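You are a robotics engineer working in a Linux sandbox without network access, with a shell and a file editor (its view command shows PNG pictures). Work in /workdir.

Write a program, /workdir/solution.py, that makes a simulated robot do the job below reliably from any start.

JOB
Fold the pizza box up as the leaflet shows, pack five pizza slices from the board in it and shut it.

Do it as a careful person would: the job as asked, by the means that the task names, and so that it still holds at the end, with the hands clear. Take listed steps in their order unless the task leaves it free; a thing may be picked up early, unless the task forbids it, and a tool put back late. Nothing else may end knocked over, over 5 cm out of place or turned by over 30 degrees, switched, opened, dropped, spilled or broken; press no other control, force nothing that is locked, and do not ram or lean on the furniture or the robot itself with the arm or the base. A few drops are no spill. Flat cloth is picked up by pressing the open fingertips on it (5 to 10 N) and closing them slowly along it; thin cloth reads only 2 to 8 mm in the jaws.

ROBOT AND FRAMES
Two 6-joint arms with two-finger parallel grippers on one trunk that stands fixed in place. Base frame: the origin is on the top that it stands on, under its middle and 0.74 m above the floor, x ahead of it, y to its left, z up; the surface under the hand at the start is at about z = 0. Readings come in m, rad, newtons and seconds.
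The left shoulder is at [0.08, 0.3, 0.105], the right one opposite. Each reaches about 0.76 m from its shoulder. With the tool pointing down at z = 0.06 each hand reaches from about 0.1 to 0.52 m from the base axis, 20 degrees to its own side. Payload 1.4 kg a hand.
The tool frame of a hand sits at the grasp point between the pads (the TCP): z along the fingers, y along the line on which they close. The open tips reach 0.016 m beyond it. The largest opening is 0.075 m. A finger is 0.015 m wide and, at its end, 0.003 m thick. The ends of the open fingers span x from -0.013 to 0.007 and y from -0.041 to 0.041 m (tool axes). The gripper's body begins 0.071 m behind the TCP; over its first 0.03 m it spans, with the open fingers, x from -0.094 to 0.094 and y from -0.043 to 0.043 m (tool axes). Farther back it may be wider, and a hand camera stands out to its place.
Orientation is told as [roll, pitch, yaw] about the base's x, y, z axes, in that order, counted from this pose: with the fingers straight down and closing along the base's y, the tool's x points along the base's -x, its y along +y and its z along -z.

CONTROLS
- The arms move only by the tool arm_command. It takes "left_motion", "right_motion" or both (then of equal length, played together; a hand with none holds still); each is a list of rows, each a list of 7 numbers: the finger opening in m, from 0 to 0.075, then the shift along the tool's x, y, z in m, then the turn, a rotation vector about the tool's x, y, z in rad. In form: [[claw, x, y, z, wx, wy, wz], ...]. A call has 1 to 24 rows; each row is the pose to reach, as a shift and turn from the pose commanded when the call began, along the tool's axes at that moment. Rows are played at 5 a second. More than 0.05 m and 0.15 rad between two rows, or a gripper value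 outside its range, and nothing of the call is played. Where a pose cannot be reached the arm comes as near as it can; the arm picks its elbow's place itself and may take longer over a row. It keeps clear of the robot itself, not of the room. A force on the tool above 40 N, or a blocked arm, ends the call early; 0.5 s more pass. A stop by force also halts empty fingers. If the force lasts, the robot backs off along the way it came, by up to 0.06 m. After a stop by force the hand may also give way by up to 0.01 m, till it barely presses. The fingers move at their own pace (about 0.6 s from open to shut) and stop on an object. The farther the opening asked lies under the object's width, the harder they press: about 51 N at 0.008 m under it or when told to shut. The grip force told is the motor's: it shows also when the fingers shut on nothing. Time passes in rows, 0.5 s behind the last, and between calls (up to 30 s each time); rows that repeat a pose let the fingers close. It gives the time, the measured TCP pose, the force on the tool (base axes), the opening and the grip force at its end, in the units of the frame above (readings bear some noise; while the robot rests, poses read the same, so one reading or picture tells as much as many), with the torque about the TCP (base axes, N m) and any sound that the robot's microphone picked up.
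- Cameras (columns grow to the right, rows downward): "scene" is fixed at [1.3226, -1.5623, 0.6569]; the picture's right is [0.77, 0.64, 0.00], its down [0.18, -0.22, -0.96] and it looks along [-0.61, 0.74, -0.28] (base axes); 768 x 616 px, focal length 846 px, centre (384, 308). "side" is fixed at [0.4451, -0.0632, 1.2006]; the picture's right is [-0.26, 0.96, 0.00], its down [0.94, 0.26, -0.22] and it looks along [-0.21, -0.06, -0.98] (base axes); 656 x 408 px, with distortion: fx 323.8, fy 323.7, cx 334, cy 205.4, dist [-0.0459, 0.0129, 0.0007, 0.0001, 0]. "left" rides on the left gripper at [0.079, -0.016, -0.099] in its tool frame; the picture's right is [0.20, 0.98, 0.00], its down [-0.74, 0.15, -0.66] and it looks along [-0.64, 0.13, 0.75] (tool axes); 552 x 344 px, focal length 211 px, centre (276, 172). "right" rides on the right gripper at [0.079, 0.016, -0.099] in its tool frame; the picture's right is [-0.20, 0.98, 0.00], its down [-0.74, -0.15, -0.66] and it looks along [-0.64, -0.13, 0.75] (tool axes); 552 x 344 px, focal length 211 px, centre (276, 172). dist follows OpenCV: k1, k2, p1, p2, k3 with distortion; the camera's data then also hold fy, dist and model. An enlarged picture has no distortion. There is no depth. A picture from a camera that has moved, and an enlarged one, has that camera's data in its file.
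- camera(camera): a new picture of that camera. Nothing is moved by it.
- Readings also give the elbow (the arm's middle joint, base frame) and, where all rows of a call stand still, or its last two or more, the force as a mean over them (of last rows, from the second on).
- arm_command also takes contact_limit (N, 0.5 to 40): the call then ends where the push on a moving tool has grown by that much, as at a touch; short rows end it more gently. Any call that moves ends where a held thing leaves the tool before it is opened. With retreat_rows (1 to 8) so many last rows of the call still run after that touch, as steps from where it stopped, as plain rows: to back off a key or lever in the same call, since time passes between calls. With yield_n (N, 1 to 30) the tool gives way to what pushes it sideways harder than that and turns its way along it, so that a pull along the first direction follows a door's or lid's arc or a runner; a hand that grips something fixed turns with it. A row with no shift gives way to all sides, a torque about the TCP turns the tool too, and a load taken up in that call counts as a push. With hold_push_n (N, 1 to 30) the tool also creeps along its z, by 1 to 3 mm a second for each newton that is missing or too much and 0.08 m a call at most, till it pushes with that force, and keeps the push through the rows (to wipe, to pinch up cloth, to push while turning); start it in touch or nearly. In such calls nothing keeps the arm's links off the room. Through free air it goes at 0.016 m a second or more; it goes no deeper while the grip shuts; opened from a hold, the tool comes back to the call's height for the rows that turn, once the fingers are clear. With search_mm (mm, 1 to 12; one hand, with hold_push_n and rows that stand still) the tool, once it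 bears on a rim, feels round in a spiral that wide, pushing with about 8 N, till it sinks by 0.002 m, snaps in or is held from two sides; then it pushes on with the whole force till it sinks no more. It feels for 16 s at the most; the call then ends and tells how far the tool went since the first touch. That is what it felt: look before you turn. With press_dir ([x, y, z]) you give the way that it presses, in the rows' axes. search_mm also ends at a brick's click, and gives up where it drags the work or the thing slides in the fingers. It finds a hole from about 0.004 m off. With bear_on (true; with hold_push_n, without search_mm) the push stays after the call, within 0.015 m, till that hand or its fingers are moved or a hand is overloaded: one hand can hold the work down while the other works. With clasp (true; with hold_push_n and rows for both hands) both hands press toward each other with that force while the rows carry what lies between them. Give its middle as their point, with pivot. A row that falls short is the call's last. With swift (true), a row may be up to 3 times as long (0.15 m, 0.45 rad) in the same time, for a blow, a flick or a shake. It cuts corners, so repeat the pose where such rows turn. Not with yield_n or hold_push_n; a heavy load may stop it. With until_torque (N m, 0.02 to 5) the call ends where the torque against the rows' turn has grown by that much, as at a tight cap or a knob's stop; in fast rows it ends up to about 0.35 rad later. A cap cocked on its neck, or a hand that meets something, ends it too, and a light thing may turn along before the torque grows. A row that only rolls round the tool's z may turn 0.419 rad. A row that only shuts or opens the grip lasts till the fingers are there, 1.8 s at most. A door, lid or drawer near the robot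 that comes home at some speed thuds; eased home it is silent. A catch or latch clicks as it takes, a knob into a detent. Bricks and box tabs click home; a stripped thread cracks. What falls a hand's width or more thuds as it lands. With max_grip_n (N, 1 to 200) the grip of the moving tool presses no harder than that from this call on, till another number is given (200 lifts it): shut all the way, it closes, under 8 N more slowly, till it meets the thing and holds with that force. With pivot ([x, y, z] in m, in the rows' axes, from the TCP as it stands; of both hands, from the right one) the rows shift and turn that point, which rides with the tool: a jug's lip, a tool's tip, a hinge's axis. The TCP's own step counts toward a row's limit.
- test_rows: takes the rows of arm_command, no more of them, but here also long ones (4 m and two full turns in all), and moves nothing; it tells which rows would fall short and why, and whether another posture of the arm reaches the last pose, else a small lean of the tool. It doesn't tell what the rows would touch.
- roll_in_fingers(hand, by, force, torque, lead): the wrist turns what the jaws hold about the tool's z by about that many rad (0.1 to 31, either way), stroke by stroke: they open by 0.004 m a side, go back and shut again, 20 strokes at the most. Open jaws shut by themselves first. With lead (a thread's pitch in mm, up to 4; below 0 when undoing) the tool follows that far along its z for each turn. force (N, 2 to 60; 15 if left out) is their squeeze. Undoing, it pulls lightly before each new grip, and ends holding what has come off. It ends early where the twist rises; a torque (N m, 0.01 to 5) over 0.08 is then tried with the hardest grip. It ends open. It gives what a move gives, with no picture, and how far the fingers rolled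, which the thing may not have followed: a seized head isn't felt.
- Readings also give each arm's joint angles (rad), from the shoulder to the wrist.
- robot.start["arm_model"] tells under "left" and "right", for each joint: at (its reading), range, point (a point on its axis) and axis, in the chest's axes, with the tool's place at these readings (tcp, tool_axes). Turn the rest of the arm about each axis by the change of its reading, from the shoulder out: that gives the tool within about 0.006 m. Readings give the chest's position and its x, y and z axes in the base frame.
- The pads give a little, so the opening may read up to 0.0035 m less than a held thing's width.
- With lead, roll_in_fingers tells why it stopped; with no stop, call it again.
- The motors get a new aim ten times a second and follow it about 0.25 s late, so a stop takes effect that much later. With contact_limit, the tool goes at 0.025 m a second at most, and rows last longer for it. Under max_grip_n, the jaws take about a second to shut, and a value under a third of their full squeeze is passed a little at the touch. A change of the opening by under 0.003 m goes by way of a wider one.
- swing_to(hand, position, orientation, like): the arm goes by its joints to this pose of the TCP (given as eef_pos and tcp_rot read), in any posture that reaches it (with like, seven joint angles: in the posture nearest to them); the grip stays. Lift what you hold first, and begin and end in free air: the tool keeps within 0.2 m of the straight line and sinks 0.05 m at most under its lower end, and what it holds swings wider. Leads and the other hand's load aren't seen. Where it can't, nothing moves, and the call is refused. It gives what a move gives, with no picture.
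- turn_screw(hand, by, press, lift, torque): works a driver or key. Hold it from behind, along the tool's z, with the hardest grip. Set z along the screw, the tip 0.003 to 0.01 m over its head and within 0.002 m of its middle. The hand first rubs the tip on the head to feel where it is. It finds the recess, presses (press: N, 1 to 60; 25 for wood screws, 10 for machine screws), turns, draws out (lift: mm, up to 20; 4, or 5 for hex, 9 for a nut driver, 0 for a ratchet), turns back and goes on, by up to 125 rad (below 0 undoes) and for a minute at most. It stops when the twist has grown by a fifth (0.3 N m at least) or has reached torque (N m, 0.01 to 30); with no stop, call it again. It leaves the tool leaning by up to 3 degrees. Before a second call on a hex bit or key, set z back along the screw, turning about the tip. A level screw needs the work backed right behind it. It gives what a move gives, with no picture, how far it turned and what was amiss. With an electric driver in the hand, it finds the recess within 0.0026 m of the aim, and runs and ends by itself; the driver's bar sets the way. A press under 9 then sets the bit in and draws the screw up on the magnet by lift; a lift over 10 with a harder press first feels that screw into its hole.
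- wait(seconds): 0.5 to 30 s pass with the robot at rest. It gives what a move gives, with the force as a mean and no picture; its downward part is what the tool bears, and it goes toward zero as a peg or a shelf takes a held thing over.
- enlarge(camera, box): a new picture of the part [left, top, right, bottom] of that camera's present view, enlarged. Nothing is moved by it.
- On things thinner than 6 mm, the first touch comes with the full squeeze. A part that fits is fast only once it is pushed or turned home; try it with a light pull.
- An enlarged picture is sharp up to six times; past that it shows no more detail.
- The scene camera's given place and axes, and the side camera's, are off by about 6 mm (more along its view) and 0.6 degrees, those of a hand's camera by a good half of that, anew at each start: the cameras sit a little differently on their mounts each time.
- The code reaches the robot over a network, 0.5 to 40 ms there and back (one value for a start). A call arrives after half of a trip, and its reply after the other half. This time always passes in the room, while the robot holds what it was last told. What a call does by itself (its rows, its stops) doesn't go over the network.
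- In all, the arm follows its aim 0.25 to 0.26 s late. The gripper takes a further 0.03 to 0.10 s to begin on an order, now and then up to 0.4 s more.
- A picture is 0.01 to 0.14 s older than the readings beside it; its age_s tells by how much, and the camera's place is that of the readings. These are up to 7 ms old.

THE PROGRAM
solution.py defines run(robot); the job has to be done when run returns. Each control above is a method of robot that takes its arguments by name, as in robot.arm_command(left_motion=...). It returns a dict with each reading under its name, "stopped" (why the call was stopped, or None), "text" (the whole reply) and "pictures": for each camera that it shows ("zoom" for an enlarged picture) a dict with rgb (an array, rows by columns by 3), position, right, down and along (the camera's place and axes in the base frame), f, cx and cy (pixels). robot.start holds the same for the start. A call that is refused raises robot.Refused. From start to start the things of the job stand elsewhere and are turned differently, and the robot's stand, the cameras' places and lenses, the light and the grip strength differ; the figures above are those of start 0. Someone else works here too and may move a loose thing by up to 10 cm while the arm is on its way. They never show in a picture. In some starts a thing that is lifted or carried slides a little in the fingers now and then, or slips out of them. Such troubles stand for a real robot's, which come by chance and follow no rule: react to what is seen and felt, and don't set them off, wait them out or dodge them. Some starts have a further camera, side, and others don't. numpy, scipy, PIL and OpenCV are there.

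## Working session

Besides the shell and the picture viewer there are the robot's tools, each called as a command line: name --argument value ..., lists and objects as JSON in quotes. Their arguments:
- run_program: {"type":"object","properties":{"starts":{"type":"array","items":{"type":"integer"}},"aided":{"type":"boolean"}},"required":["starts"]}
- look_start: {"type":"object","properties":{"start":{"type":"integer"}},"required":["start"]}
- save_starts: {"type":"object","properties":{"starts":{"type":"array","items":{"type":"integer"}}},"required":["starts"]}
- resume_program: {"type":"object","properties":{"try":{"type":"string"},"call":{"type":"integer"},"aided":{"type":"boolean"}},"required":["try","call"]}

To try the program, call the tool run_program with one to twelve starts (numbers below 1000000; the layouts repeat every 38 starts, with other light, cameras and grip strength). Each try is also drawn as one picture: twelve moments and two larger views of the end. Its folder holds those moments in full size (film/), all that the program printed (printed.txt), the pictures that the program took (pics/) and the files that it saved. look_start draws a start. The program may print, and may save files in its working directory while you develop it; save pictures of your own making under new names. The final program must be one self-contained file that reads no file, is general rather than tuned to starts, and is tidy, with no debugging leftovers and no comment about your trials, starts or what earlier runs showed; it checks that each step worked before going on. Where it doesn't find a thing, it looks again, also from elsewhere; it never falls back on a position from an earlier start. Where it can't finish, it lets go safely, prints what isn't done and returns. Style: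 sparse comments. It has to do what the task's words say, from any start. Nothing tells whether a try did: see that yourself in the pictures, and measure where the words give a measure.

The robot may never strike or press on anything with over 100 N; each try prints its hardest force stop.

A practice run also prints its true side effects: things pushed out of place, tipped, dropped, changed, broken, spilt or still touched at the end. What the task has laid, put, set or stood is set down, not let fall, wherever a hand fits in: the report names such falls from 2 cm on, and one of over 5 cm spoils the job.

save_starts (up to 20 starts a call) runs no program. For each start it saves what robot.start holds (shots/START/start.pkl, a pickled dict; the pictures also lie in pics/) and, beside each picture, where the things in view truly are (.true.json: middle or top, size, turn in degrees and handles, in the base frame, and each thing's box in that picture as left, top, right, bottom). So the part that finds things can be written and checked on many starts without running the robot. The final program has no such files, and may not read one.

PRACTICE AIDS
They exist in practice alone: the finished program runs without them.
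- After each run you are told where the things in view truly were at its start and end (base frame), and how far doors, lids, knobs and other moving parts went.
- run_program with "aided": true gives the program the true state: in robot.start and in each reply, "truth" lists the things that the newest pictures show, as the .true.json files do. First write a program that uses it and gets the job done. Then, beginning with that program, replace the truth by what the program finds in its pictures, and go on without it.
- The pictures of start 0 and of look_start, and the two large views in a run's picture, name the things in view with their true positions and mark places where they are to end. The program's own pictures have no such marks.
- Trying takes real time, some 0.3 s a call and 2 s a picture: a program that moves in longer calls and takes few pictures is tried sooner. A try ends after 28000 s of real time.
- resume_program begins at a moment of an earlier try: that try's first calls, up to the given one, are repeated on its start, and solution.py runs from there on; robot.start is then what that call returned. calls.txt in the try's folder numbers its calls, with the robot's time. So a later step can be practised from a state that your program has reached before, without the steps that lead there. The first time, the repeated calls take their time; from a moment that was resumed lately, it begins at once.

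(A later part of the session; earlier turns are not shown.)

```bash
cd /workdir && cat src/plan.py
```

```text
CELL = 0.015
PRESSES = [(turn(Y, -rad(lean)) @ turn(X, rad(side)) @ turn(Z, rad(roll)) @ DOWN, math.hypot(lean, side) / 60 + abs(roll) / 500)
           for lean, side in ((0, 0), (12, 0), (24, 0), (34, 0), (0, 25), (0, -25), (20, 25), (20, -25), (32, 18), (32, -18))
           for roll in (0, 35, -35, 68, -68, 95, -95)]
AROUND = np.stack(np.meshgrid(*[np.arange(-0.9, 0.9, CELL)] * 2, indexing='ij'), -1)


def lookup(raster, corner, cell, xy):
    i = np.clip(np.round((xy - corner) / cell).astype(int), 0, np.array(raster.shape) - 1)
    return raster[i[..., 0], i[..., 1]]


def stand_map(chain, paths):
    """For each place of an arm's foot in the box's frame: how far it is inside the region whence one of the paths is in reach."""
    feet = AROUND.reshape(-1, 2)
    good = np.zeros(len(feet), bool)
    for Ts in paths:
        left = np.nonzero(~good & (np.linalg.norm(feet - Ts[0, :2, 3], axis=1) < 0.7))[0]
        for T in Ts[np.unique(np.linspace(0, len(Ts) - 1, 12).astype(int))]:
            d = T[:2, 3] - feet[left]
            ahead = np.zeros((len(left), 4, 4))
            c, s = (d / (np.linalg.norm(d, axis=1, keepdims=True) + 1e-9)).T[..., None]
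            ahead[:, 0], ahead[:, 1], ahead[:, 2] = c * T[0] + s * T[1], c * T[1] - s * T[0], T[2]
            ahead[:, :2, 3] = chain.base + np.outer(np.linalg.norm(d, axis=1), (1, 0))
            left = left[chain.joints(ahead)[1] > 0.1]
        good[left] = True
    good = good.reshape(AROUND.shape[:2])
    return (ndimage.distance_transform_edt(good) - 0.5) * CELL


class NoPlace(Snag):
    """The box can't be taken to where the next job could be done."""


class Job:
    """One step of the work: the ways to do it, the panels that the hand is meant to touch, and the ways to hold the box
    meanwhile: by a side wall, with a stop in front of it, or pressed down at one of some spots."""

    def __init__(self, name, rank, angles, after, make, busy=(), holds=(), picks=None, optional=False):
        self.name, self.rank, self.angles, self.after = name, rank, dict(angles), after
        self.make, self.busy, self.holds, self.picks, self.optional = make, busy, holds, picks, optional
        self.folds = {n: rad(a) for n, a in angles.items()}

    def grips(self):
        if 'stop' in self.holds:
            return stops()
        return wall_grips(self.angles, (0, 12, -12, 24, -24, 35, -35), True)

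    def ways(self):
        card = Space(card_slabs(np.eye(4), self.folds, [*self.busy, *lying(self.folds)]))
        ways = []
        for way in self.make():
            free = card.clearance(hand_balls(way.Ts, way.spans)).min()
            way.cost += 100 * max(0, 0.008 - free)
            if free > -0.002 and way.cost < np.inf:
                ways.append(way)
        return ways


def wall_grips(angles, leans=(0,), sides_only=False, bends=(0,)):
    """Pinches from above on the walls that stand: pose at rest, pose upright, and cost."""
    out, places = [], (0, 0.012, -0.015, -0.03) if sides_only else PLACES['side']
    folds = {name: rad(a) for name, a in angles.items()}
    for name, places in (('side+', places), ('side-', places), ('front', () if sides_only else (0, -0.07, 0.07))):
        if angles[name] > (85 if name == 'front' else 40):
            along = PANELS[name]['axis']
            across = np.cross(Z, along)
            pinched = ['front', 'rim', 'inner', 'ear+', 'ear-'] if name == 'front' else [name]
            others = Space(card_slabs(np.eye(4), folds, pinched + lying(folds)))
            for s, flip, lean, bend in itertools.product(places, (1, -1), leans, (0,) if locked(folds) else bends):
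                upright, height = (88, 0.022) if sides_only else (90 + bend, 0.027)
                foot = PANELS[name]['point'] + s * np.abs(along) - 0.003 * across * (name == 'front')
                R = turn(along, rad(upright - 90)) @ turn(across, rad(lean)) @ axes(-Z, flip * across)
                Ts = np.array([tip_pose(foot + turn(along, rad(a)) @ across * height, R) for a in (angles[name], upright)])
                free = others.clearance(hand_balls(Ts, 0.045)).min()
                if free > 0.005:
                    out.append((*Ts, abs(lean) / 40 + abs(bend) / 25 + abs(s) + 50 * max(0, 0.012 - free)))
    return out


def stops():
    """Shut fingers that lean against the front wall: pose near it, pose at it, and cost."""
    out = []
    for s, flip, tilt, lean in itertools.product((0, 0.025, -0.025, 0.05, -0.05), (1, -1), (38, 50), (0, 15, -15, 30, -30)):
        T = tip_pose(vec(STOP[0], s, STOP[1]), turn(Y, rad(tilt)) @ turn(X, rad(lean)) @ axes(-Z, flip * X))
        out.append((shifted(T, 0.012 * X), T, abs(lean) / 60 + 6 * abs(s) + (tilt - 38) / 60))
    return out


@functools.cache
def slice_grips(far):
    """Grips in a slice's frame: cost, pitch and tool pose."""
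    middle = vec(0, 0, 0.012)
    tilts, yaws, pitches, shifts = ((0, 10, 17), (0, 15, 23, 30), (0, 15, 28, 38, 46), (0, 0.025)) if far else ((0, 12), (0, 12, 20), PITCHES, (0,))
    return [(abs(tilt) / 10 + abs(yaw) / 15 + 20 * abs(shift), pitch,
             pose(shift * Y) @ about(middle, Y, rad(tilt)) @ about(middle, Z, rad(yaw)) @ slice_grip(pitch, flip))
            for tilt, yaw, pitch, shift in itertools.product(*[{*a, *(-np.array(a))} for a in (tilts, yaws, pitches, shifts)]) for flip in (1, -1)]


def handy(picks):
    return any(abs(pitch) <= 15 and cost < 1.6 for (_, pitch), (cost, _, _) in picks.items())


class Hands(Rig):
    """Chooses hands and postures for the jobs, and keeps the arms clear of things and of each other."""

    def __init__(self, robot):
        super().__init__(robot)
        self.site = Site(np.eye(4), vec(1, 1), flat_pose(9, 9, 0), [])
        self.holding, self.picked, self.packed, self.shunned = None, None, 0, []
        self.maps = {}
        self.tries = collections.Counter()
        self.strains, self.balks, self.jams = (collections.Counter() for _ in range(3))
        self.dice = np.random.default_rng(0)

    def space(self, hand):
        w, arm = self.world, self.balls(other(hand)) + (0, 0, 0, 0.012)
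        return Space([TABLE_SLAB] + card_slabs(w.box(), w.folds()) + self.site.slabs(), np.vstack([POST_BALLS, arm]))

    def route(self, hand, step, load=None, effort=100):
        jaw = max(step.span, self.width(hand))
        return free_path(self.world.chain[hand], self.space(hand), self.posture(hand), self.posture(hand, step.T), jaw, load, effort)

    def travel(self, hand, step, load=None):
        chain = self.world.chain[hand]
        if hand == self.holding:
            self.let_go()
        if not self.synced[hand]:
            self.swing(hand, self.aim[hand].T)
        route = self.route(hand, step, load)
        if route is None and not self.holding:
            self.park(other(hand), arm_balls(chain, joint_path([self.posture(hand), self.posture(hand, step.T)]), OPEN))
            route = self.route(hand, step, load)
        if route is None:
            raise Snag('no free path')
        steps = [Step(T, step.jaw) for T in chain.forward(joint_path(route, 0.13))[1:]]
        self.move(hand, *steps, pace=0.045 if load is None else 0.03, rest=1, **({} if load is not None else {'max_grip_n': 200}))

    def sweep(self, hand, job, way, box):
        """The balls of the arm along this way and the room that it has, if it is in reach and clear of things."""
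        wary = min(2, self.balks[job.name])
        q, room = self.world.reach(hand, box @ way.Ts)
        if room.min() > 0.05 + 0.04 * wary and (self.site.support(apply(box, way.ground)) > 0.008).all():
            balls = arm_balls(self.world.chain[hand], q, way.spans)
            if (Space(self.site.slabs()).clearance(balls).min() > 0.003 and Space(balls=POST_BALLS).clearance(balls).min() > 0.018 + 0.012 * wary
                    and Space(self.site.slabs(), POST_BALLS).clearance(carried(box, way.sweep)).min(initial=1) > 0.002):
                return balls, room.min()

    def holds(self, hand, job, how, box):
        """The poses in which this hand could hold the box: approach, hold and cost."""
        if how in ('side', 'stop'):
            return [(box @ rest, box @ up, cost) for rest, up, cost in job.grips]
        out = []
        for spot in how:
            p = apply(box, (*spot, THICK))
            d = p[:2] - self.world.chain[hand].base
            if self.site.support(p) > 0.015 and np.linalg.norm(d) < 0.62:
                facing = turn(Z, math.atan2(d[1], d[0]))
                for R, cost in PRESSES:
                    T = tip_pose(p, facing @ R)
                    out.append((T, T, cost + 0.3 * (abs(spot[0]) > 0.046)))
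        return out

    def find_hold(self, hand, job, how, box, balls, sweep):
        """The best hold for this hand that keeps out of the way of the other one and the card: cost, approach, hold and kind."""
        avoid, card, on_wall = Space(balls=balls), Space(balls=carried(box, sweep)), how in ('side', 'stop')
        if self.holding == hand and not on_wall and self.aim[hand].wrench.any() and box is self.here:
            spot = apply(inv(box) @ self.aim[hand].T, (0, 0, TIP))[:2]
            if (np.linalg.norm(np.array(how) - spot, axis=1).min() < 0.02
                    and min(space.clearance(self.balls(hand)).min() for space in (avoid, card)) > 0.015):
                return -0.5, None, None, how
        holds = self.holds(hand, job, how, box)
        if not holds:
            return None
        near, Ts, cost = (np.array(a) for a in zip(*holds))
        shifts = [box[:3, :3] @ vec(x - STOP[0], 0, z - STOP[1]) for x, z in STEER[1::3]] if how == 'stop' else [0.045 * Z]
        q, room = self.world.reach(hand, Ts)
        ok = np.nonzero((room > 0.1) & np.all([self.world.reach(hand, pose(d) @ Ts)[1] > 0.05 for d in shifts], 0))[0]
        if not len(ok):
            return None
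        arm = arm_balls(self.world.chain[hand], q[ok], 0.0)
        free = Space(card_slabs(box, job.folds, lying(job.folds)) + self.site.slabs()).clearance(arm)[:, FINGERS * on_wall:].min(1)
        free = np.min([free, card.clearance(arm).min(1), Space(balls=POST_BALLS).clearance(arm).min(1) - 0.015], 0)
        aside = np.min([avoid.clearance(arm)] + [avoid.clearance(arm + (*d, 0)) + 0.004 for d in shifts], (0, 2))
        cost = cost[ok] + 40 * np.maximum(0, 0.02 - free) + 30 * np.maximum(0, 0.035 - aside) + 100 * (np.minimum(free, aside) < 0.005)
        i = np.argmin(cost)
        return (cost[i] + (how != job.holds[self.tries[job.name] // 2 % len(job.holds)]), near[ok[i]], Ts[ok[i]], how) if cost[i] < 50 else None

    def choose(self, jobs, box=None):
        """The best job, hand, way and hold with the box at this place, or None."""
        self.here = self.world.box()
        box = self.here if box is None else box
        if jobs and jobs[0].rank > 0 and self.steadiness(vec(*box[:2, 3], yaw_of(box))[None]) < -0.03:
            return None
        options = [(way.cost + 4 * max(0, 0.25 - found[1]) + 0.3 * (hand == self.holding) + self.tries[job.name] * self.dice.uniform(0, 0.8),
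                    job, hand, way, found[0])
                   for job in jobs for way in job.ways for hand in way.hands for found in [self.sweep(hand, job, way, box)] if found]
        best = None
        for cost, job, hand, way, balls in sorted(options, key=lambda o: o[0])[:20]:
            if best and cost - 0.5 > best[0]:
                break
            for hold in [self.find_hold(other(hand), job, how, box, balls, way.sweep) for how in job.holds] or [(0, None)]:
                if hold and (not best or cost + hold[0] < best[0]):
                    best = (cost + hold[0], job, hand, way, balls, hold[1:])
        return best and best[1:]

    def let_go(self):
        if self.holding:
            hand, self.holding = self.holding, None
            T, jaw = self.aim[hand].T, 0.035 * (self.width(hand) > 0.0008)
            self.move(hand, *[Step(T, jaw)] * 3, Step(shifted(T, 0.045 * Z), jaw))

    def make_room(self, hand, balls):
        """Takes this hand out of the way of the balls, if it is in it."""
        if Space(balls=balls).clearance(self.balls(hand)).min() < 0.035 and not self.park(hand, balls) and not self.holding:
            self.park(other(hand), self.balls(hand))
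            self.park(hand, balls)

    def park(self, hand, balls):
        avoid, chain = Space(balls=balls), self.world.chain[hand]
        outward = 1 if hand == 'left' else -1
        Ts = np.array([pose(np.r_[chain.base, 0.135] + r * turn(Z, a)[:, 0], turn(Z, a) @ DOWN)
                       for a in outward * np.radians([-40, -20, 0, 20, 40, 60]) for r in (0.2, 0.28, 0.35)])
        q = chain.joints(Ts)[0]
        parked = arm_balls(chain, q, 0.03)
        free = np.minimum(avoid.clearance(parked), self.space(hand).clearance(parked) + 0.02).min(1)
        for best in np.argsort(0.005 * np.abs(q - self.posture(hand)).sum(1) - np.minimum(free, 0.06))[:3]:
            if self.route(hand, Step(Ts[best], self.aim[hand].jaw), effort=30):
                self.travel(hand, Step(Ts[best], self.aim[hand].jaw))
                return True

    def take_hold(self, hand, near, T, how, first=True):
        jaw = 0.045 if how == 'side' else 0.0
        above = Step(shifted(near, 0.04 * Z), jaw)
        if first:
            self.make_room(other(hand), arm_balls(self.world.chain[hand], self.world.reach(hand, [above.T, T])[0], jaw))
        self.travel(hand, above)
        self.holding = hand
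        if how == 'side':
            self.move(hand, Step(near, jaw), Step(T, 0), rest=5, max_grip_n=40)
            if self.width(hand) < 0.0008:
                raise Snag('no wall in the fingers')
        elif how == 'stop':
            self.move(hand, Step(near, 0), Step(T, 0), pace=0.015, rest=1)
        else:
            self.feel(hand, Step(T, 0), (0, 0, TIP), THICK, 15)

    def picks(self, piece, far=False):
        """For each hand and pitch of the tool, the best way to pick this slice: cost, slice and tool pose.
        With far, also slanted grips that are only good for a short move."""
        box = self.world.box()
        slabs = [TABLE_SLAB] + [slab for slab in self.site.slabs() if slab[0] is not piece]
        if piece[2, 3] < 0.006:
            slabs += card_slabs(box, self.world.folds()) + [(box @ flat_pose(0, v, math.pi / 2), SLICE * (-1, -1, 0), SLICE)
                                                            for _, v in BERTHS[:self.packed]]
        others, out = Space(slabs, POST_BALLS), {}
        options = slice_grips(far)
        Ts = piece @ np.array([T for _, _, T in options])
        for hand in HANDS:
            q, room = self.world.reach(hand, Ts)
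            room = np.minimum(room, self.world.reach(hand, pose((0.035 if far else 0.05) * Z) @ Ts)[1] + 0.03)
            for i in np.nonzero(room > 0.06)[0]:
                cost, pitch = options[i][0] + 4 * max(0, 0.25 - room[i]), options[i][1]
                if cost < out.get((hand, pitch), [9])[0] and others.clearance(arm_balls(self.world.chain[hand], q[i], 0.064)).min() > 0.002:
                    out[hand, pitch] = (cost, piece, Ts[i])
        best = min([cost for cost, _, _ in out.values()], default=0)
        return {key: pick for key, pick in out.items() if pick[0] < best + 1.5 + 3 * far}

    def fetch(self, hand, piece, T, lift=0.05):
        """Picks the slice up. Gives its shape in the tool's frame, as balls."""
        self.make_room(other(hand), arm_balls(self.world.chain[hand], self.world.reach(hand, [shifted(T, lift * Z), T])[0], OPEN))
        self.travel(hand, Step(shifted(T, lift * Z), 0.066))
        centres = apply(inv(T) @ piece, [(x, y, 0.01) for x in (-0.011, 0.011) for y in np.linspace(-0.043, 0.043, 5)])
        T = self.check_slice(hand, piece) @ inv(piece) @ T
        self.move(hand, Step(shifted(T, 0.02 * Z), 0.066), Step(T, 0.066), pace=0.012, rest=1)
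        self.move(hand, Step(T, 0), rest=3, max_grip_n=SOFT_GRIP)
        if not 0.028 < self.width(hand) < (0.049 if lift > 0.04 else 0.061):
            raise Snag('no slice in the fingers')
        self.carrying, self.picked = hand, (T, np.insert(centres, 3, 0.012, 1))
        self.site.slices = [other_piece for other_piece in self.site.slices if other_piece is not piece]
        self.move(hand, Step(shifted(T, lift * Z), 0, span=0.042), pace=0.015)
        return self.picked[1]

    def set_down(self, hand, T):
        self.move(hand, Step(shifted(T, 0.003 * Z), 0), pace=0.012, rest=2)
        self.carrying = None
        self.move(hand, *[Step(shifted(T, 0.003 * Z), 0.066)] * 3, Step(shifted(T, 0.035 * Z), 0.066), pace=0.015)

    def put_back(self):
        hand, (T, load) = self.carrying, self.picked
        here = self.tool(hand)
        if gap(here, T)[0] > 0.06:
            self.move(hand, Step(shifted(here, max(0, 0.08 - here[2, 3]) * Z), 0, span=0.042), pace=0.015)
            self.travel(hand, Step(shifted(T, 0.035 * Z), 0, span=0.042), load)
        self.set_down(hand, T)

    def bring_nearer(self, piece):
        """Moves a slice that is hard to get at to a better place on the board. Gives its new pose."""
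        board, rest = self.site.board, [T for T in self.site.slices if T is not piece]
        spots = [pose(apply(board, (x, y, BOARD[2])), turn(Z, yaw_of(piece) + rad(a)))
                 for x in np.linspace(-0.075, 0.075, 5) for y in np.linspace(-0.105, 0.105, 7) for a in (0, 25, -25)]
        things = Space([(T, SLICE * (-1, -1, 0), SLICE) for T in rest] + card_slabs(self.world.box(), self.world.folds()))
        shape = np.array([(0, y, 0.01, 0.042) for y in (-0.035, 0, 0.035)])
        spots = [T for T in spots if things.clearance(carried(T, shape)).min() > 0 and gap(T, piece)[0] > 0.04
                 and outside(board, BOARD, apply(T, shape[:, :3])).max() < -0.012]
        for (hand, pitch), (_, _, T) in sorted(self.picks(piece, True).items(), key=lambda item: item[1][0] + abs(item[0][1]) / 40):
            foot = self.world.chain[hand].base
            for spot in sorted(spots, key=lambda S: abs(np.linalg.norm(S[:2, 3] - foot) - 0.38) + 0.5 * gap(S, piece)[0]):
                end = spot @ inv(piece) @ T
                path = [shifted(blend(T, end, k), 0.035 * Z) for k in np.linspace(0, 1, 6)] + [end]
                q, room = self.world.reach(hand, path)
                if (room.min() > 0.03 and room[-1] > 0.1 and things.clearance(arm_balls(self.world.chain[hand], q, 0.066)).min() > 0.002
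                        and handy(self.picks(spot))):
                    self.fetch(hand, piece, T, 0.035)
                    self.move(hand, *[Step(T, 0, span=0.042) for T in path[1:-1]], pace=0.015)
                    self.set_down(hand, end)
                    return spot
        raise NoPlace('no better place for the slice')

    def perform(self, job, hand, way, balls, hold):
        start, late = way.steps[0].placed(self.world.box()), hold[0] is not None and self.jams[job.name] % 2
        if not job.holds or hold[0] is not None:
            self.let_go()
            if job.holds and not late:
                self.take_hold(other(hand), *hold)
            else:
                self.make_room(other(hand), np.vstack([balls.reshape(-1, 4), carried(self.world.box(), way.sweep)]))
        load = self.fetch(hand, *job.picks[hand, way.pitch][1:]) if job.picks else None
        self.jams[job.name] += 1
        self.travel(hand, start, load)
        if late:
            self.take_hold(other(hand), *hold, False)
        self.jams[job.name] -= 1
        box = self.check_box(hand)
        try:
            for move in way.moves[1:]:
                if move.steps and move.steps[0].jaw > 0.04:
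                    self.carrying = None
                self.play(hand, move, box, 0.88 ** min(2, self.strains[job.name]))
        except Snag as snag:
            self.strains[job.name] += isinstance(snag, Overload)
            self.balks[job.name] += 'reach' in str(snag)
            raise

    def play(self, hand, move, box, vigour):
        if isinstance(move, Until):
            for moves in move.runs:
                with contextlib.suppress(Overload):
                    for part in moves:
                        self.play(hand, part, box, vigour)
                    if move.test(self, hand):
                        return
                box[:2] = self.world.box()[:2]
            raise Snag('the card does not yield')
        if move.aside:
            T = inv(box) @ self.aim[other(hand)].T
            tip = apply(T, (0, 0, TIP))
            self.move(other(hand), *[Step(box @ shifted(T, vec(x, tip[1], z) - tip), 0) for x, z in move.aside], **move.options)
        elif move.feel:
            step = move.steps[0].placed(box)
            box[2, 3] += self.feel(hand, step, move.feel, THICK if apply(step.T, move.feel)[2] > 0.0025 else 0.0)
        else:
            self.move(hand, *[s.placed(box, vigour) for s in move.steps], **move.options)
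            if move.pinches and self.width(hand) < 0.0008:
                raise Snag('no card in the fingers')
        self.world.bend(move.leaves, 0.1)

    def margins(self, key, paths, places):
        """For each hand, how far the box could be off from each place (x, y, heading) with one of the paths in reach."""
        if key not in self.maps:
            self.maps[key] = stand_map(self.world.chain['left'], paths())
        return np.array([lookup(self.maps[key], AROUND[0, 0], CELL, seen_from(places, self.world.chain[h].base)) for h in HANDS])

    def hold_margins(self, job, how, places):
        if how in ('side', 'stop'):
            return self.margins(how, lambda: [T[None] for _, T, cost in job.grips if cost < 0.7], places)
        d = np.array([np.linalg.norm(seen_from(places, self.world.chain[h].base)[:, None] - how, axis=2) for h in HANDS])
        return np.minimum(0.55 - d, d - 0.17).max(2)

    def job_margin(self, job, places):
        work = np.full((2, len(places)), -1.0)
        for pitch, hands in {way.pitch: way.hands for way in job.ways}.items():
            rows = [HANDS.index(hand) for hand in hands]
            margins = self.margins((job.name, pitch), lambda: [way.Ts for way in job.ways if way.pitch == pitch], places)
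            work[rows] = np.maximum(work, margins)[rows]
        if job.holds:
            work = np.minimum(work, np.max([self.hold_margins(job, how, places) for how in job.holds], 0)[::-1])
        ground = job.ways[0].ground[:, :2] if job.ways else []
        return np.min([work.max(0)] + [self.site.support(spread(places, p)) for p in ground], 0)

    def steadiness(self, places):
        """Above zero where the box's floor, and its centre of mass with the lid laid back, are well on the table."""
        return np.minimum(self.site.support(places[:, :2]) - 0.08, self.site.support(spread(places, (-0.08, 0))) - 0.06)

    def footing(self, places, folds, least=-1.0):
        """The room to spare that the box has at each place: to the table's edge, the board, the stand and the arms' feet."""
        points = np.vstack([apply(T, np.insert(MARK_XY[MARK_PANEL == i][::4], 2, 0, 1)) for i, T in enumerate(panel_frames(folds).values())])
        free = np.column_stack([self.steadiness(places), np.ones((len(places), 3))])
        for p in points[np.argsort(-np.linalg.norm(points[:, :2], axis=1))]:
            rows = np.nonzero((free >= least).all(1))[0]
            free[rows, 1:] = np.minimum(free[rows, 1:], self.site.room(spread(places[rows], p[:2]), p[2]))
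        return free

    def can_drag(self, grip, places):
        return self.margins(grip[1].round(2).tobytes(), lambda: [np.array([grip[1], shifted(grip[1], 0.045 * Z)])], places) > 0

    def drag_grips(self, angles, here):
        """The walls' middles, and a slanted grip if none of them is in reach here."""
        grips = [grip for grip in wall_grips(angles) if grip[2] < 0.03]
        if not any(self.can_drag(grip, here).any() for grip in grips):
            slanted = sorted(wall_grips(angles, (0, 18, -18, 32, -32), bends=(0, 18, -15)), key=lambda grip: grip[2])
            near = (grip for grip in slanted if max(self.world.reach(hand, [self.world.box() @ grip[1]])[1][0] for hand in HANDS) > 0.1)
            grips += itertools.islice((grip for grip in near if self.can_drag(grip, here).any()), 2)
        if not grips:
            raise NoPlace('no wall to drag the box by')
        return grips

    def relocate(self, jobs, ready, shun=False):
        """Drags the box by one of its walls to where the most of the coming jobs can be done."""
        w = self.world
        x, y, heading = w.x[:3]
        grid = np.stack(np.meshgrid(x + 0.02 * np.arange(-int((x - 0.08) / 0.02), (0.6 - x) / 0.02),
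                                    y + 0.02 * np.arange(-int((y + 0.6) / 0.02), (0.6 - y) / 0.02),
                                    heading + np.radians(np.arange(0, 360, 10)), indexing='ij'), -1)
        places = grid.reshape(-1, 3)
        origin = np.argmin(np.abs(places - w.x[:3]).sum(1))
        least = np.minimum(0, self.footing(places[[origin]], w.folds())[0] - 0.003)
        free = self.footing(places, w.folds(), least)
        nodes = np.nonzero((free >= least).all(1))[0]
        places, free, origin = places[nodes], free[nodes], np.searchsorted(nodes, origin)
        grips = self.drag_grips(ready[0].angles, places[[origin]])
        usable = np.vstack([self.can_drag(grip, places) for grip in grips])
        effort, before = csgraph.dijkstra(drag_graph(grid.shape[:3], nodes, free, usable), directed=False, indices=origin, return_predecessors=True)
        margin = np.array([self.job_margin(job, places) for job in jobs])
        score, chain = np.zeros(len(places)), np.ones(len(places), bool)
        for rank in sorted({job.rank for job in jobs}):
            group = margin[[job.rank == rank for job in jobs]]
            score += chain * ((group > 0.012) * (1 + 10 * np.minimum(group, 0.045))).sum(0)
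            chain &= (group > 0.012).all(0)
        first = margin[[job in ready for job in jobs]].max(0)
        score += 30 * np.minimum(first, 0.03) + 25 * np.minimum(free, 0.025).sum(1) - effort[:len(places)] / 25
        self.shunned += [(ready[0].rank, w.x[:3].copy())] * shun
        for rank, place in self.shunned:
            score -= 6 * (rank == ready[0].rank) * np.exp(-(apart(places, place) / 0.07) ** 2)
        score[first <= 0] = -np.inf
        score[origin] = -np.inf
        for _ in range(70):
            goal = np.argmax(score)
            if score[goal] == -np.inf:
                break
            if self.choose(ready, flat_pose(*places[goal])):
                route = [goal]
                while route[-1] != origin:
                    route.append(before[route[-1]])
                layer, index = np.divmod(route[::-1], len(places))
                end = 1 + np.argmax(layer[1:] != layer[1])
                grip, hand = divmod(layer[1] - 1, 2)
                return self.drag(HANDS[hand], grips[grip], places[index[1:end]], free[index[1:end]])
            score -= 1.5 * np.exp(-(apart(places, places[goal]) / 0.1) ** 2) + np.where(apart(places, places[goal]) < 0.025, np.inf, 0)
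        raise NoPlace('no place for the box')

    def drag(self, hand, grip, places, free):
        near, up, _ = grip
        places = np.column_stack([places[:, :2], np.unwrap(places[:, 2])])

        def line(a, b):
            return np.linspace(a, b, 2 + int(np.linalg.norm((b - a) * (1, 1, 0.2)) / 0.02))

        route, i = [], 0
        while i < len(places) - 1:
            for j in range(len(places) - 1, i, -1):
                part = line(places[i], places[j])
                reach = self.world.reach(hand, [flat_pose(*p) @ up for p in part])[1]
                if reach.min() > 0.08 and (self.footing(part, self.world.folds()) >= np.minimum(0.01, free[i:j + 1].min(0)) - 0.003).all():
                    break
            route, i = route + [flat_pose(*p) for p in part[1:]], j
        self.let_go()
        Ts = [box @ up for box in route]
        self.make_room(other(hand), arm_balls(self.world.chain[hand], self.world.reach(hand, Ts)[0], 0.0))
        box = self.world.box()
        self.take_hold(hand, box @ near, box @ up, 'side')
        self.move(hand, *[Step(T, 0) for T in Ts], pace=0.02, twist=0.1, rest=1)
        self.world.put_box(route[-1])
        self.let_go()
        return hand


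def apart(places, place):
    return np.hypot(np.linalg.norm(places[:, :2] - place[:2], axis=1), 0.15 * wrap(places[:, 2] - place[2]))


def seen_from(places, point):
    d = (complex(*point) - (places[:, 0] + 1j * places[:, 1])) * np.exp(-1j * places[:, 2])
    return np.column_stack([d.real, d.imag])


def spread(places, point):
    d = complex(*point) * np.exp(1j * places[:, 2])
    return places[:, :2] + np.column_stack([d.real, d.imag])


def drag_graph(shape, nodes, free, usable):
    """Layer 0 holds the places with the box let go; each further layer the places with one grip on it."""
    n = len(nodes)
    number = np.full(shape, -1)
    number.ravel()[nodes] = np.arange(n)
    number = np.pad(np.pad(number, ((1, 1), (1, 1), (0, 0)), constant_values=-1), ((0, 0), (0, 0), (1, 1)), 'wrap')
    at = np.array(np.unravel_index(nodes, shape)) + 1
    toll = 1 + (60 * np.maximum(0, 0.012 - free) + 300 * np.maximum(0, -free)).sum(1)
    edges = []
    for layer, ok in enumerate(usable, 1):
        a = np.nonzero(ok)[0]
        edges.append((a, layer * n + a, np.full(len(a), 6.0)))
        for step in list(itertools.product((-1, 0, 1), repeat=3))[:13]:
            b = number[tuple(at[:, a] + np.array(step)[:, None])]
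            both = (b >= 0) & ok[b]
            edges.append((layer * n + a[both], layer * n + b[both], 0.25 * np.linalg.norm(step) * (toll[a[both]] + toll[b[both]])))
    a, b, cost = (np.concatenate(e) for e in zip(*edges))
    return sparse.csr_matrix((cost, (a, b)), shape=(n * (len(usable) + 1),) * 2)
```

```bash
cd /workdir && cat src/jobs.py src/packer.py
```

```text
OPT = {}


BASE_SPOTS = [(u, v) for u in (-0.045, 0, 0.04) for v in (-0.07, 0, 0.07)]
LOCK_SPOTS = [(u, v) for u in (-0.048, -0.03, -0.005) for v in (-0.08, -0.04, 0, 0.04, 0.08)]
FLAT_SPOTS = BASE_SPOTS + [(u, v) for u in (-0.18, -0.105, 0.105, 0.155) for v in (-0.06, 0, 0.06)]


def crease_ways(make, name, *options):
    return lambda: [make(name, s, flip, *args) for s in PLACES[kind(name)] for flip in (1, -1) for args in options]


def pry_ways(name, now):
    return crease_ways(lever, name, *[(now, dip) for dip in ((3.3, 2.4, 4.2) if now < 4 else (3.3,))])


def press_ways(name, now, top):
    return crease_ways(press_over, name, *[(now, top, roll) for roll in (32, 40, 48)])


def ear_ways(name, side, now, tops):
    def make():
        ways = [tuck(name, flip, pitch, side, now, tops[0] + {'ear': -6, 'heel': 8}[kind(name)]) for flip in (1, -1) for pitch in (0, 20, -20) if now >= 40]
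        for flip, lean, top in itertools.product((1, -1), (0, 15, -15), tops):
            ways.append(turn_ear(name, flip, lean, side, now, top))
            ways[-1].cost += (tops[0] - top) / 40
        return ways
    return make


def front_ways(make, front, curl, *leans):
    return lambda: [make(s, flip, front, curl, *lean) for s in PLACES['inner'] for flip in (1, -1) for lean in itertools.product(*leans)]


def slice_ways(berth, picks):
    return lambda: [lay_slice(berth, pitch, flip, hands) for pitch in PITCHES for flip in (1, -1)
                    for hands in [[hand for hand in HANDS if (hand, pitch) in picks]] if hands]


def lid_ways(now):
    return lambda: [raise_lid(wing, flip, now, top, pitches) for wing in ('wing+', 'wing-') for flip, top, pitches in (
        (1, 95, (0, 55)), (1, 85, (0, 45)), (1, 85, (20, 45)), (1, 65, (0, 25)), (1, 65, (-15, 25)), (1, 65, (20, 25)),
        (-1, 65, (0, 50)), (-1, 65, (20, 50)))]


def shut_ways(rest, flap):
    return lambda: [shut_lid(s, flip, rest, flap, tilts, lean) for s in (0.02, -0.02, 0.05, -0.05, 0.075, -0.075) for flip in (1, -1)
                    for tilts in ((28, 25, 20), (25, 10, 10), (22, 0, 0)) for lean in (0, 12, 25, -15)]


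def coming_jobs(angles, latched, packed, picks):
    """What is left to do, in the leaflet's order, with the angles that each job is expected to meet."""
    a, jobs = dict(angles), []

    def add(name, rank, make, busy, *holds, **after):
        jobs.append(Job(name, rank, a, after, make, busy, holds, optional=name[0] in ('flatten', 'tuck', 'trim') or name == ('raise', 'lid')))
        a.update(after)

    def raise_panel(name, rank, busy, enough, square=0, top=170):
        if a[name] < 33:
            add(('pry', name), rank, pry_ways(name, a[name]), busy, **{name: 45})
        if a[name] < enough:
            add(('press', name), rank, press_ways(name, a[name], top), busy, **{name: 76})
        if a[name] < square:
            add(('flatten', name), rank, crease_ways(flatten, name, (a[name], OPT.get('top', 171))), busy, **{name: 91})

    if not latched:
        wall = ['front', 'rim', 'inner', 'ear+', 'ear-']
        for s in '+-':
            if max(a['ear' + s], a['heel' + s]) < 25:
                raise_panel('side' + s, 0, [n + s for n in ('side', 'ear', 'heel')], 60, OPT.get('square', 80))
        for name in ('ear+', 'ear-', 'heel+', 'heel-'):
            busy = [n + name[-1] for n in ('side', kind(name))]
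            enough, top = OPT.get(kind(name), {'ear': (79, 156), 'heel': (84, 161)}[kind(name)])
            if a[name] < 40:
                add(('crack', name), 1, ear_ways(name, a['side' + name[-1]], a[name], (top, 120, 90)), busy, FLAT_SPOTS, **{name: 55})
            if a[name] < enough:
                add(('tuck', name), 1, ear_ways(name, a['side' + name[-1]], a[name], (top + 4 * (a[name] > 0.95 * enough),)), busy, FLAT_SPOTS, **{name: 87})
        if a['front'] < 26:
            if a['front'] < 5 and a['rim'] + a['inner'] < OPT.get('curl', 17):
                add(('pry', 'inner'), 2, pry_ways('inner', a['rim'] + a['inner']), wall[:3], rim=22)
            add(('raise', 'front'), 3, front_ways(raise_front, a['front'], a['rim'] + a['inner'], (30, 20)), wall, [p for p in BASE_SPOTS if p[0] >= 0], front=38, rim=25)
        add(('lock', 'front'), 3, front_ways(lock_front, a['front'], a['rim'] + a['inner'], (20, 8), (0, 14, -14, 26, -26)), wall, *OPT.get('lockhold', ('side', LOCK_SPOTS)),
            **dict.fromkeys(wall + ['side+', 'side-'], 90))
    if a['lid'] < 30:
        slack = 6 * (a['back'] > 8)
        for name in ('wing+', 'wing-'):
            raise_panel(name, 4, [name], 58, 87 - slack)
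        # The flap is left short of square, so that it wedges the lid shut; it comes last, as the work on the wings bends it back.
        raise_panel('flap', 4.5, ['flap'], 58, top=146)
        if a['flap'] < 73 - slack:
            add(('trim', 'flap'), 4.5, press_ways('flap', a['flap'], 150), ['flap'], flap=78)
    top = ['back', 'lid', 'flap', 'wing+', 'wing-']
    if a['back'] + a['lid'] < 12:
        add(('raise', 'lid'), 5, lid_ways(a['back'] + a['lid']), top, [p for p in BASE_SPOTS if p[0] <= 0], back=25)
    for berth, pick in enumerate(picks, packed):
        jobs.append(Job((f'pack{berth}', 'slice'), 6, a, {}, slice_ways(berth, pick), picks=pick))
    add(('shut', 'lid'), 7, shut_ways((a['back'], a['lid']), np.clip(a['flap'], 55, 85)), top + ['front', 'rim', 'inner'], 'stop', back=90, lid=90)
    return jobs


def ready_jobs(jobs):
    first = {}
    for job in jobs:
        if job.rank == jobs[0].rank:
            first.setdefault(job.name[1], job)
    return list(first.values())


EYE, GAZE = vec(0.079, 0, -0.099), vec(-0.31, 0, 0.95)
SIGHTS = [(roll, turn(Y, -rad(lean)) @ turn(X, rad(side)) @ turn(Z, rad(roll)) @ DOWN)
          for roll in range(-100, 101, 25) for lean in (-15, 0, 12, 24, 36) for side in (-20, 0, 20)]


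SURVEYS = [((0.4, 0.5, 50), (0.42, 0.24, 0), (0.3, 0.05, -75)), ((0.15, 0.6, 75), (0.58, 0.35, 0), (0.5, 0.0, -50), (0.15, 0.12, -100))]
PORTIONS = len(BERTHS)
ATTEMPTS = {'pry': 18, 'press': 8, 'flatten': 3, 'trim': 2, 'crack': 8, 'tuck': 4, 'raise': 8, 'lock': 8, 'shut': 8, 'drag': 40}


class Stuck(Exception):
    """The work can't go on."""


class Watcher(Hands):
    """Keeps track of the box and the pizza with the cameras."""

    def peer(self, hand, target, distance, roll=0, tilt=20):
        """Takes the hand's camera to where it sees the target past the fingers, and gives its picture, or None."""
        w, chain = self.world, self.world.chain[hand]
        facing = turn(Z, math.atan2(*(target[:2] - chain.base)[::-1]))
        options = [(abs(r - roll) / 60 + abs(deg(math.acos(-(R @ GAZE)[2])) - tilt) / 40 + 3 * (k - 1),
                    pose(target - facing @ R @ (k * distance * GAZE + EYE), facing @ R)) for r, R in SIGHTS for k in (1, 1.25, 1.5)]
        cost, Ts = (np.array(a) for a in zip(*options))
        q, room = w.reach(hand, Ts)
        things = Space([TABLE_SLAB] + card_slabs(w.box(), w.folds()) + self.site.slabs(), POST_BALLS)
        clear = ((i, balls) for i in [i for i in np.argsort(cost) if room[i] > 0.15][:40] for balls in [arm_balls(chain, q[i], OPEN)]
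                 for free in [things.clearance(balls)] if free.min() > 0.003 and free[:len(HAND_BALLS)].min() > 0.03)
        for i, balls in itertools.islice(clear, 4):
            try:
                self.make_room(other(hand), balls)
                if self.route(hand, Step(Ts[i], OPEN), effort=15):
                    self.travel(hand, Step(Ts[i], OPEN))
                    return self.view(hand)
            except Snag:
                return self.recover()

    def nearest(self, point):
        return sorted(HANDS, key=lambda hand: abs(np.linalg.norm(self.world.chain[hand].base - point[:2]) - 0.3))

    def glances(self, target, distance, hands):
        """Pictures of a spot from one place after another."""
        for hand, roll, farther in ((0, 0, 1), (0, 60, 1.2), (1, 0, 1.2), (0, -60, 1), (1, -50, 1.4)):
            view = self.peer(hands[hand], target, distance * farther, roll * (1 if hands[hand] == 'left' else -1), 15)
            if view:
                yield view

    def fixed_views(self, around, half):
        return [self.view(camera, around, half) for camera in self.fixed]

    def survey(self, spots):
        views = self.fixed_views((0.3, 0.22, 0), 0.45) + self.fixed_views((0.3, -0.22, 0), 0.45)
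        for hand, s in zip(HANDS, (1, -1)):
            views += [self.peer(hand, vec(x, s * y, 0), 0.38, s * roll, 30) for x, y, roll in spots]
        return [view for view in views if view]

    def get_bearings(self):
        """Finds the blank, learns the errors of arms and cameras on it, and finds the pizza and the table."""
        w, views = self.world, [View(camera, picture, self.now) for camera, picture in self.robot.start['pictures'].items()]
        for spots in SURVEYS:
            views += self.survey(spots)
            if find_blank(w, views):
                break
        else:
            raise Stuck('the box was not found')
        self.find_pizza(views)
        spots = apply(w.box(), [(u, v, 0) for u in (-0.13, 0.08) for v in (-0.09, 0.09)])
        for hand in self.nearest(w.x)[::-1]:
            order = np.argsort(np.abs(np.linalg.norm(spots[:, :2] - w.chain[hand].base, axis=1) - 0.3))
            for spot, roll, tilt in zip(spots[order[[0, 1, 0, 2]]], (0, 75, -75, 0), (20, 25, 25, 42)):
                view = self.peer(hand, spot, 0.21, roll, tilt)
                settle(w, [view] if view else [])
        self.find_pizza()
        self.site.table, self.site.half = find_table(w, views, self.site.board)
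        self.look(None, [w.folds()], [])

    def pizza_views(self):
        middle = self.site.board[:3, 3]
        if np.linalg.norm(middle) < 2:
            for k, view in enumerate(self.glances(middle, 0.32, self.nearest(middle))):
                yield [view] + self.fixed_views(middle, 0.4) * (k == 1)
        for spots in SURVEYS:
            yield self.survey(spots)

    def find_pizza(self, views=()):
        """Looks the board over, and then farther afield, till all slices that aren't packed are found."""
        site, seen, sightings = self.site, [], []
        for batch in itertools.chain([views] * bool(views), self.pizza_views()):
            seen += batch
            sightings += [(worth * (0.6 if view.camera == 'scene' else 1), T, view) for view in batch
                          for worth, T in find_slices(self.world, view, vec(0.3, 0), 0.8, BOARD[2])]
            places = [T[:3, 3] for _, T in distinct([s[:2] for s in sightings])]
            if places or np.linalg.norm(site.board[:3, 3]) < 2:
                near = site.board[:3, 3] if np.linalg.norm(site.board[:3, 3]) < 2 else np.median(places, 0)
                site.board = find_board(self.world, seen, near)
            found = [s for worth, T, view in sightings for s in ([(worth, T)] if outside(site.board, BOARD, T[:3, 3]) < 0 else
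                                                                 find_slices(self.world, view, T[:3, 3], 0.07, 0.002))]
            site.slices = [T for _, T in distinct(found) if self.berth_of(T) not in range(self.packed)]
            if len(site.slices) + self.packed >= PORTIONS:
                break
        if not site.slices:
            raise Stuck('no more pizza was found')
        site.slices = site.slices[:PORTIONS - self.packed]

    def berth_of(self, T):
        """The number of the place in the box that this slice lies in, if any."""
        T = inv(self.world.box()) @ T
        off = np.abs(np.array(BERTHS)[:, 1] - T[1, 3])
        if off.min() < 0.023 and abs(T[0, 3]) < 0.03 and abs(T[0, 1]) > 0.85:
            return off.argmin()

    def slices_in_box(self, view):
        box = self.world.box()
        return [s for s in find_slices(self.world, view, box[:3, 3], 0.17, THICK) if outside(box, vec(0.079, 0.126), s[1][:3, 3]) < 0]

    def check_packed(self, hand):
        """Counts the slice just laid, unless it is seen to lie astray."""
        found, target = [], apply(self.world.box(), (0, BERTHS[self.packed][1] * 0.7, 0.02))
        for view in itertools.chain([self.view(hand)], itertools.islice(self.glances(target, 0.22, (hand, other(hand))), 2)):
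            found = distinct(found + self.slices_in_box(view))
            berths = [self.berth_of(T) for _, T in found]
            if self.packed in berths:
                break
        else:
            if any(berth not in range(self.packed) and self.picks(T) for berth, (_, T) in zip(berths, found)):
                raise Snag('the slice lies astray')
        self.packed += 1

    def check_slice(self, hand, piece):
        found = [T for _, T in find_slices(self.world, self.view(hand), piece[:3, 3], 0.1, piece[2, 3])
                 if gap(T, piece)[0] < 0.026 and abs(T[:3, 1] @ piece[:3, 1]) > 0.95]
        if not found:
            raise Snag('the slice is not where it was')
        return found[0] @ flat_pose(0, 0, math.pi * (found[0][:3, 1] @ piece[:3, 1] < 0))

    def check_box(self, hand):
        w, views = self.world, [self.view(hand)]
        before = w.box()
        if best_of(w, views, [(0, 0.003, NAMES)])[1] < 25:
            views += self.fixed_views(before[:3, 3] + 0.03 * Z, 0.3)
            if not best_of(w, views, [(0, 0.003, NAMES)])[0]:
                raise Snag('the box is not where it was')
        if gap(before, w.box())[0] > 0.015:
            raise Snag('the box has moved')
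        return w.box()

    def sees_shut(self, otherwise):
        """Whether the pictures show the lid shut rather than at these angles."""
        w, fits = self.world, []
        views = [self.view(hand) for hand in HANDS] + self.fixed_views(w.box()[:3, 3] + 0.06 * Z, 0.28)
        before = w.state(views)
        for angles in (otherwise, SHUT):
            w.restore(before)
            w.bend(angles, 0.06)
            merit = best_of(w, views, [(0, 0.005, NAMES), (0, 0.015, NAMES)])[1]
            down = abs(deg(w.fold('back')) - 88) < 7 and deg(w.fold('back') + w.fold('lid')) > 174
            fits.append((merit * (down == (angles is SHUT)), w.state()))
        shut = bool(fits[1][0] > 1.3 * fits[0][0] + 100)
        w.restore(fits[shut][1])
        OPT['merits'] = [round(f[0]) for f in fits]
        return shut

    def look(self, hand, likely, doubtful):
        """Brings the estimate of the box up to date, with more pictures till the doubtful folds are sure."""
        w = self.world
        for name, angle in w.folds().items():
            if not (name in LOCKED and locked(w.folds())):
                w.assume(w.index(name), angle, 0.06 if name in ('back', 'lid') and locked(w.folds()) else 0.03 * (abs(angle) > 0.02))

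        def middle(names):
            frames = w.frames()
            return np.mean([apply(frames[NAMES.index(name)], (*PANELS[name]['outline'].mean(0), 0)) for name in names], 0)

        views = [self.view(hand)] * bool(hand) + self.fixed_views(middle(['base', 'back', *doubtful[:1]]), 0.3) if hand else []
        target = middle(['base', *doubtful[:1] * 2])
        hands = (hand, other(hand)) if hand else self.nearest(target)
        before, more = w.state(), self.glances(target, 0.22, hands)
        for attempt in range(5):
            sure = study(w, views[-5:], likely, doubtful, attempt > 0) if views else None
            if sure is not None and (attempt >= 3 or all(s > 0.85 for names, s in sure.items() if set(names) & set(doubtful))):
                return
            views += itertools.islice(more, 1)
            if sure is None and attempt == 1:
                views += self.fixed_views(target, 0.45)
            w.restore(before)
        raise Stuck('the box was lost from sight')

    def recover(self, busy=None, top=0.0):
        """Puts back a slice that is still held, opens both hands and backs them off the work, the busy one to this height."""
        if self.carrying and self.width(self.carrying) > 0.025:
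            with contextlib.suppress(Snag):
                self.put_back()
        for hand in sorted(HANDS, key=lambda h: h == self.holding):
            T, jaw = self.tool(hand), min(OPEN, self.width(hand) + 0.02)
            back = -0.035 * T[:3, 2] + 0.025 * Z
            rise = (top - apply(T, (0, 0, TIP))[2]) * (hand == busy)
            if rise > 0 or hand == self.holding or self.space(hand).clearance(self.balls(hand))[:FINGERS].min() < 0.012:
                self.rebase(hand, jaw)
                with contextlib.suppress(Snag):
                    self.move(hand, Step(T, jaw))
                    self.move(hand, *[Step(shifted(T, d), jaw) for d in (back, back + max(0, rise - back[2]) * Z)], max_grip_n=200)
        self.holding = self.carrying = None


class Packer(Watcher):
    """Decides what is to do next, does it, and looks at what came of it."""

    def __init__(self, robot):
        super().__init__(robot)
        self.attempts, self.setbacks = collections.Counter(), collections.Counter()
        self.pick_lists, self.cramped = {}, set()
        self.latched = self.stocked = self.closed = False

    def angles(self):
        return {name: deg(angle) for name, angle in self.world.folds().items()}

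    def spent(self, job):
        return self.attempts[job.name] >= ATTEMPTS.get(job.name[0], 8)

    def picks_of(self, piece):
        key = (len(self.site.slices), piece.tobytes())
        if key not in self.pick_lists or any(pick[1] is not piece for pick in self.pick_lists[key].values()):
            self.pick_lists[key] = self.picks(piece)
        return self.pick_lists[key]

    def jobs(self):
        self.site.slices.sort(key=lambda T: (T[2, 3] > 0.006 or not self.picks_of(T), not handy(self.picks_of(T)), -len(self.picks_of(T))))
        picks = [self.picks_of(T) for T in self.site.slices]
        picks[1:] = [pick if handy(pick) else {(self.nearest(T[:3, 3])[0], 0): None} for pick, T in zip(picks[1:], self.site.slices[1:])]
        jobs = coming_jobs(self.angles(), self.latched, self.packed, picks)
        for job in jobs:
            if job.name not in self.cramped and self.attempts[job.name] < 2:
                job.holds = job.holds[:1]
        return [job for job in jobs if not (job.optional and self.spent(job))]

    def work(self):
        while not self.closed:
            jobs = self.jobs()
            if jobs[0].rank >= 6 and self.packed < PORTIONS and not (self.stocked and self.site.slices):
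                self.let_go()
                self.find_pizza()
                self.stocked = True
                continue
            if jobs[0].rank == 6 and not handy(jobs[0].picks) and self.attempts['shift', self.packed] < 3:
                self.shift_slice()
                continue
            ready = [job for job in ready_jobs(jobs) if not self.spent(job)]
            if not ready or self.attempts['drag', 'box'] >= ATTEMPTS['drag']:
                raise Stuck('the step "%s %s" did not succeed' % jobs[0].name)
            choice = self.choose([job for job in ready if self.setbacks[job.name] < 3])
            if choice:
                self.attempt(*choice)
            else:
                self.move_box(jobs, ready)

    def attempt(self, job, hand, way, *how):
        (verb, panel), before, snagged = job.name, self.world.folds(), False
        self.attempts[job.name] += 1
        self.clicks = 0
        try:
            self.perform(job, hand, way, *how)
            if job.picks:
                self.check_packed(hand)
        except Snag:
            snagged, self.stocked = True, False
            self.recover(hand, way.sweep[:, 2].max(initial=0.05) + 0.015)
        if verb == 'shut' and self.sees_shut({'back': 43, 'lid': 48, 'flap': deg(before['flap'])}):
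            self.closed = True
            return
        doubtful = {'slice': [], 'lid': ['lid'] + ['flap'] * (verb == 'shut')}.get(panel, [panel])
        doubtful += ['side' + panel[-1]] * (kind(panel) in ('ear', 'heel')) + ['side+', 'ear+', 'side-', 'ear-'] * (verb == 'lock')
        if verb == 'lock' and self.clicks >= 2:
            self.latched, doubtful = True, []
            self.world.latch()
        if snagged or not job.picks:
            hoped = {**before, **{name: rad(a) for name, a in job.after.items() if verb != 'shut'}}
            self.look(hand, [before, self.world.folds(), hoped], doubtful)
        chain = next((names for names in CHAINS if panel in names), ())
        gain = sum(self.world.fold(name) - before[name] for name in chain)
        if (snagged if job.picks else gain < rad(3) or verb in ('lock', 'shut')):
            self.tries[job.name] += 1
            self.setbacks[job.name] += 1

    def shift_slice(self):
        self.attempts['shift', self.packed] += 1
        try:
            self.bring_nearer(self.site.slices[0])
            self.stocked = False
        except NoPlace:
            self.attempts['shift', self.packed] += 3
        except Snag:
            self.stocked = False
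            self.recover()

    def move_box(self, jobs, ready):
        before, shun = self.world.folds(), any(self.setbacks[job.name] >= 3 for job in ready)
        self.attempts['drag', 'box'] += 1
        self.setbacks.clear()
        try:
            self.look(self.relocate(jobs, ready, shun), [before], [])
        except NoPlace:
            for job in ready * (not shun):
                self.cramped.add(job.name)
                self.attempts[job.name] += 8 if job.optional else 2
        except Snag:
            self.recover()
            self.look(None, [before], ['side+', 'side-'] * (not self.latched))


def run(robot):
    packer = Packer(robot)
    try:
        packer.get_bearings()
        packer.work()
        print('The box is folded, packed and shut.')
    except (Stuck, Snag) as reason:
        print(f'Not done: {reason}; {packer.packed} of {PORTIONS} slices are packed.')
    with contextlib.suppress(Snag):
        packer.let_go()
    packer.recover()
```

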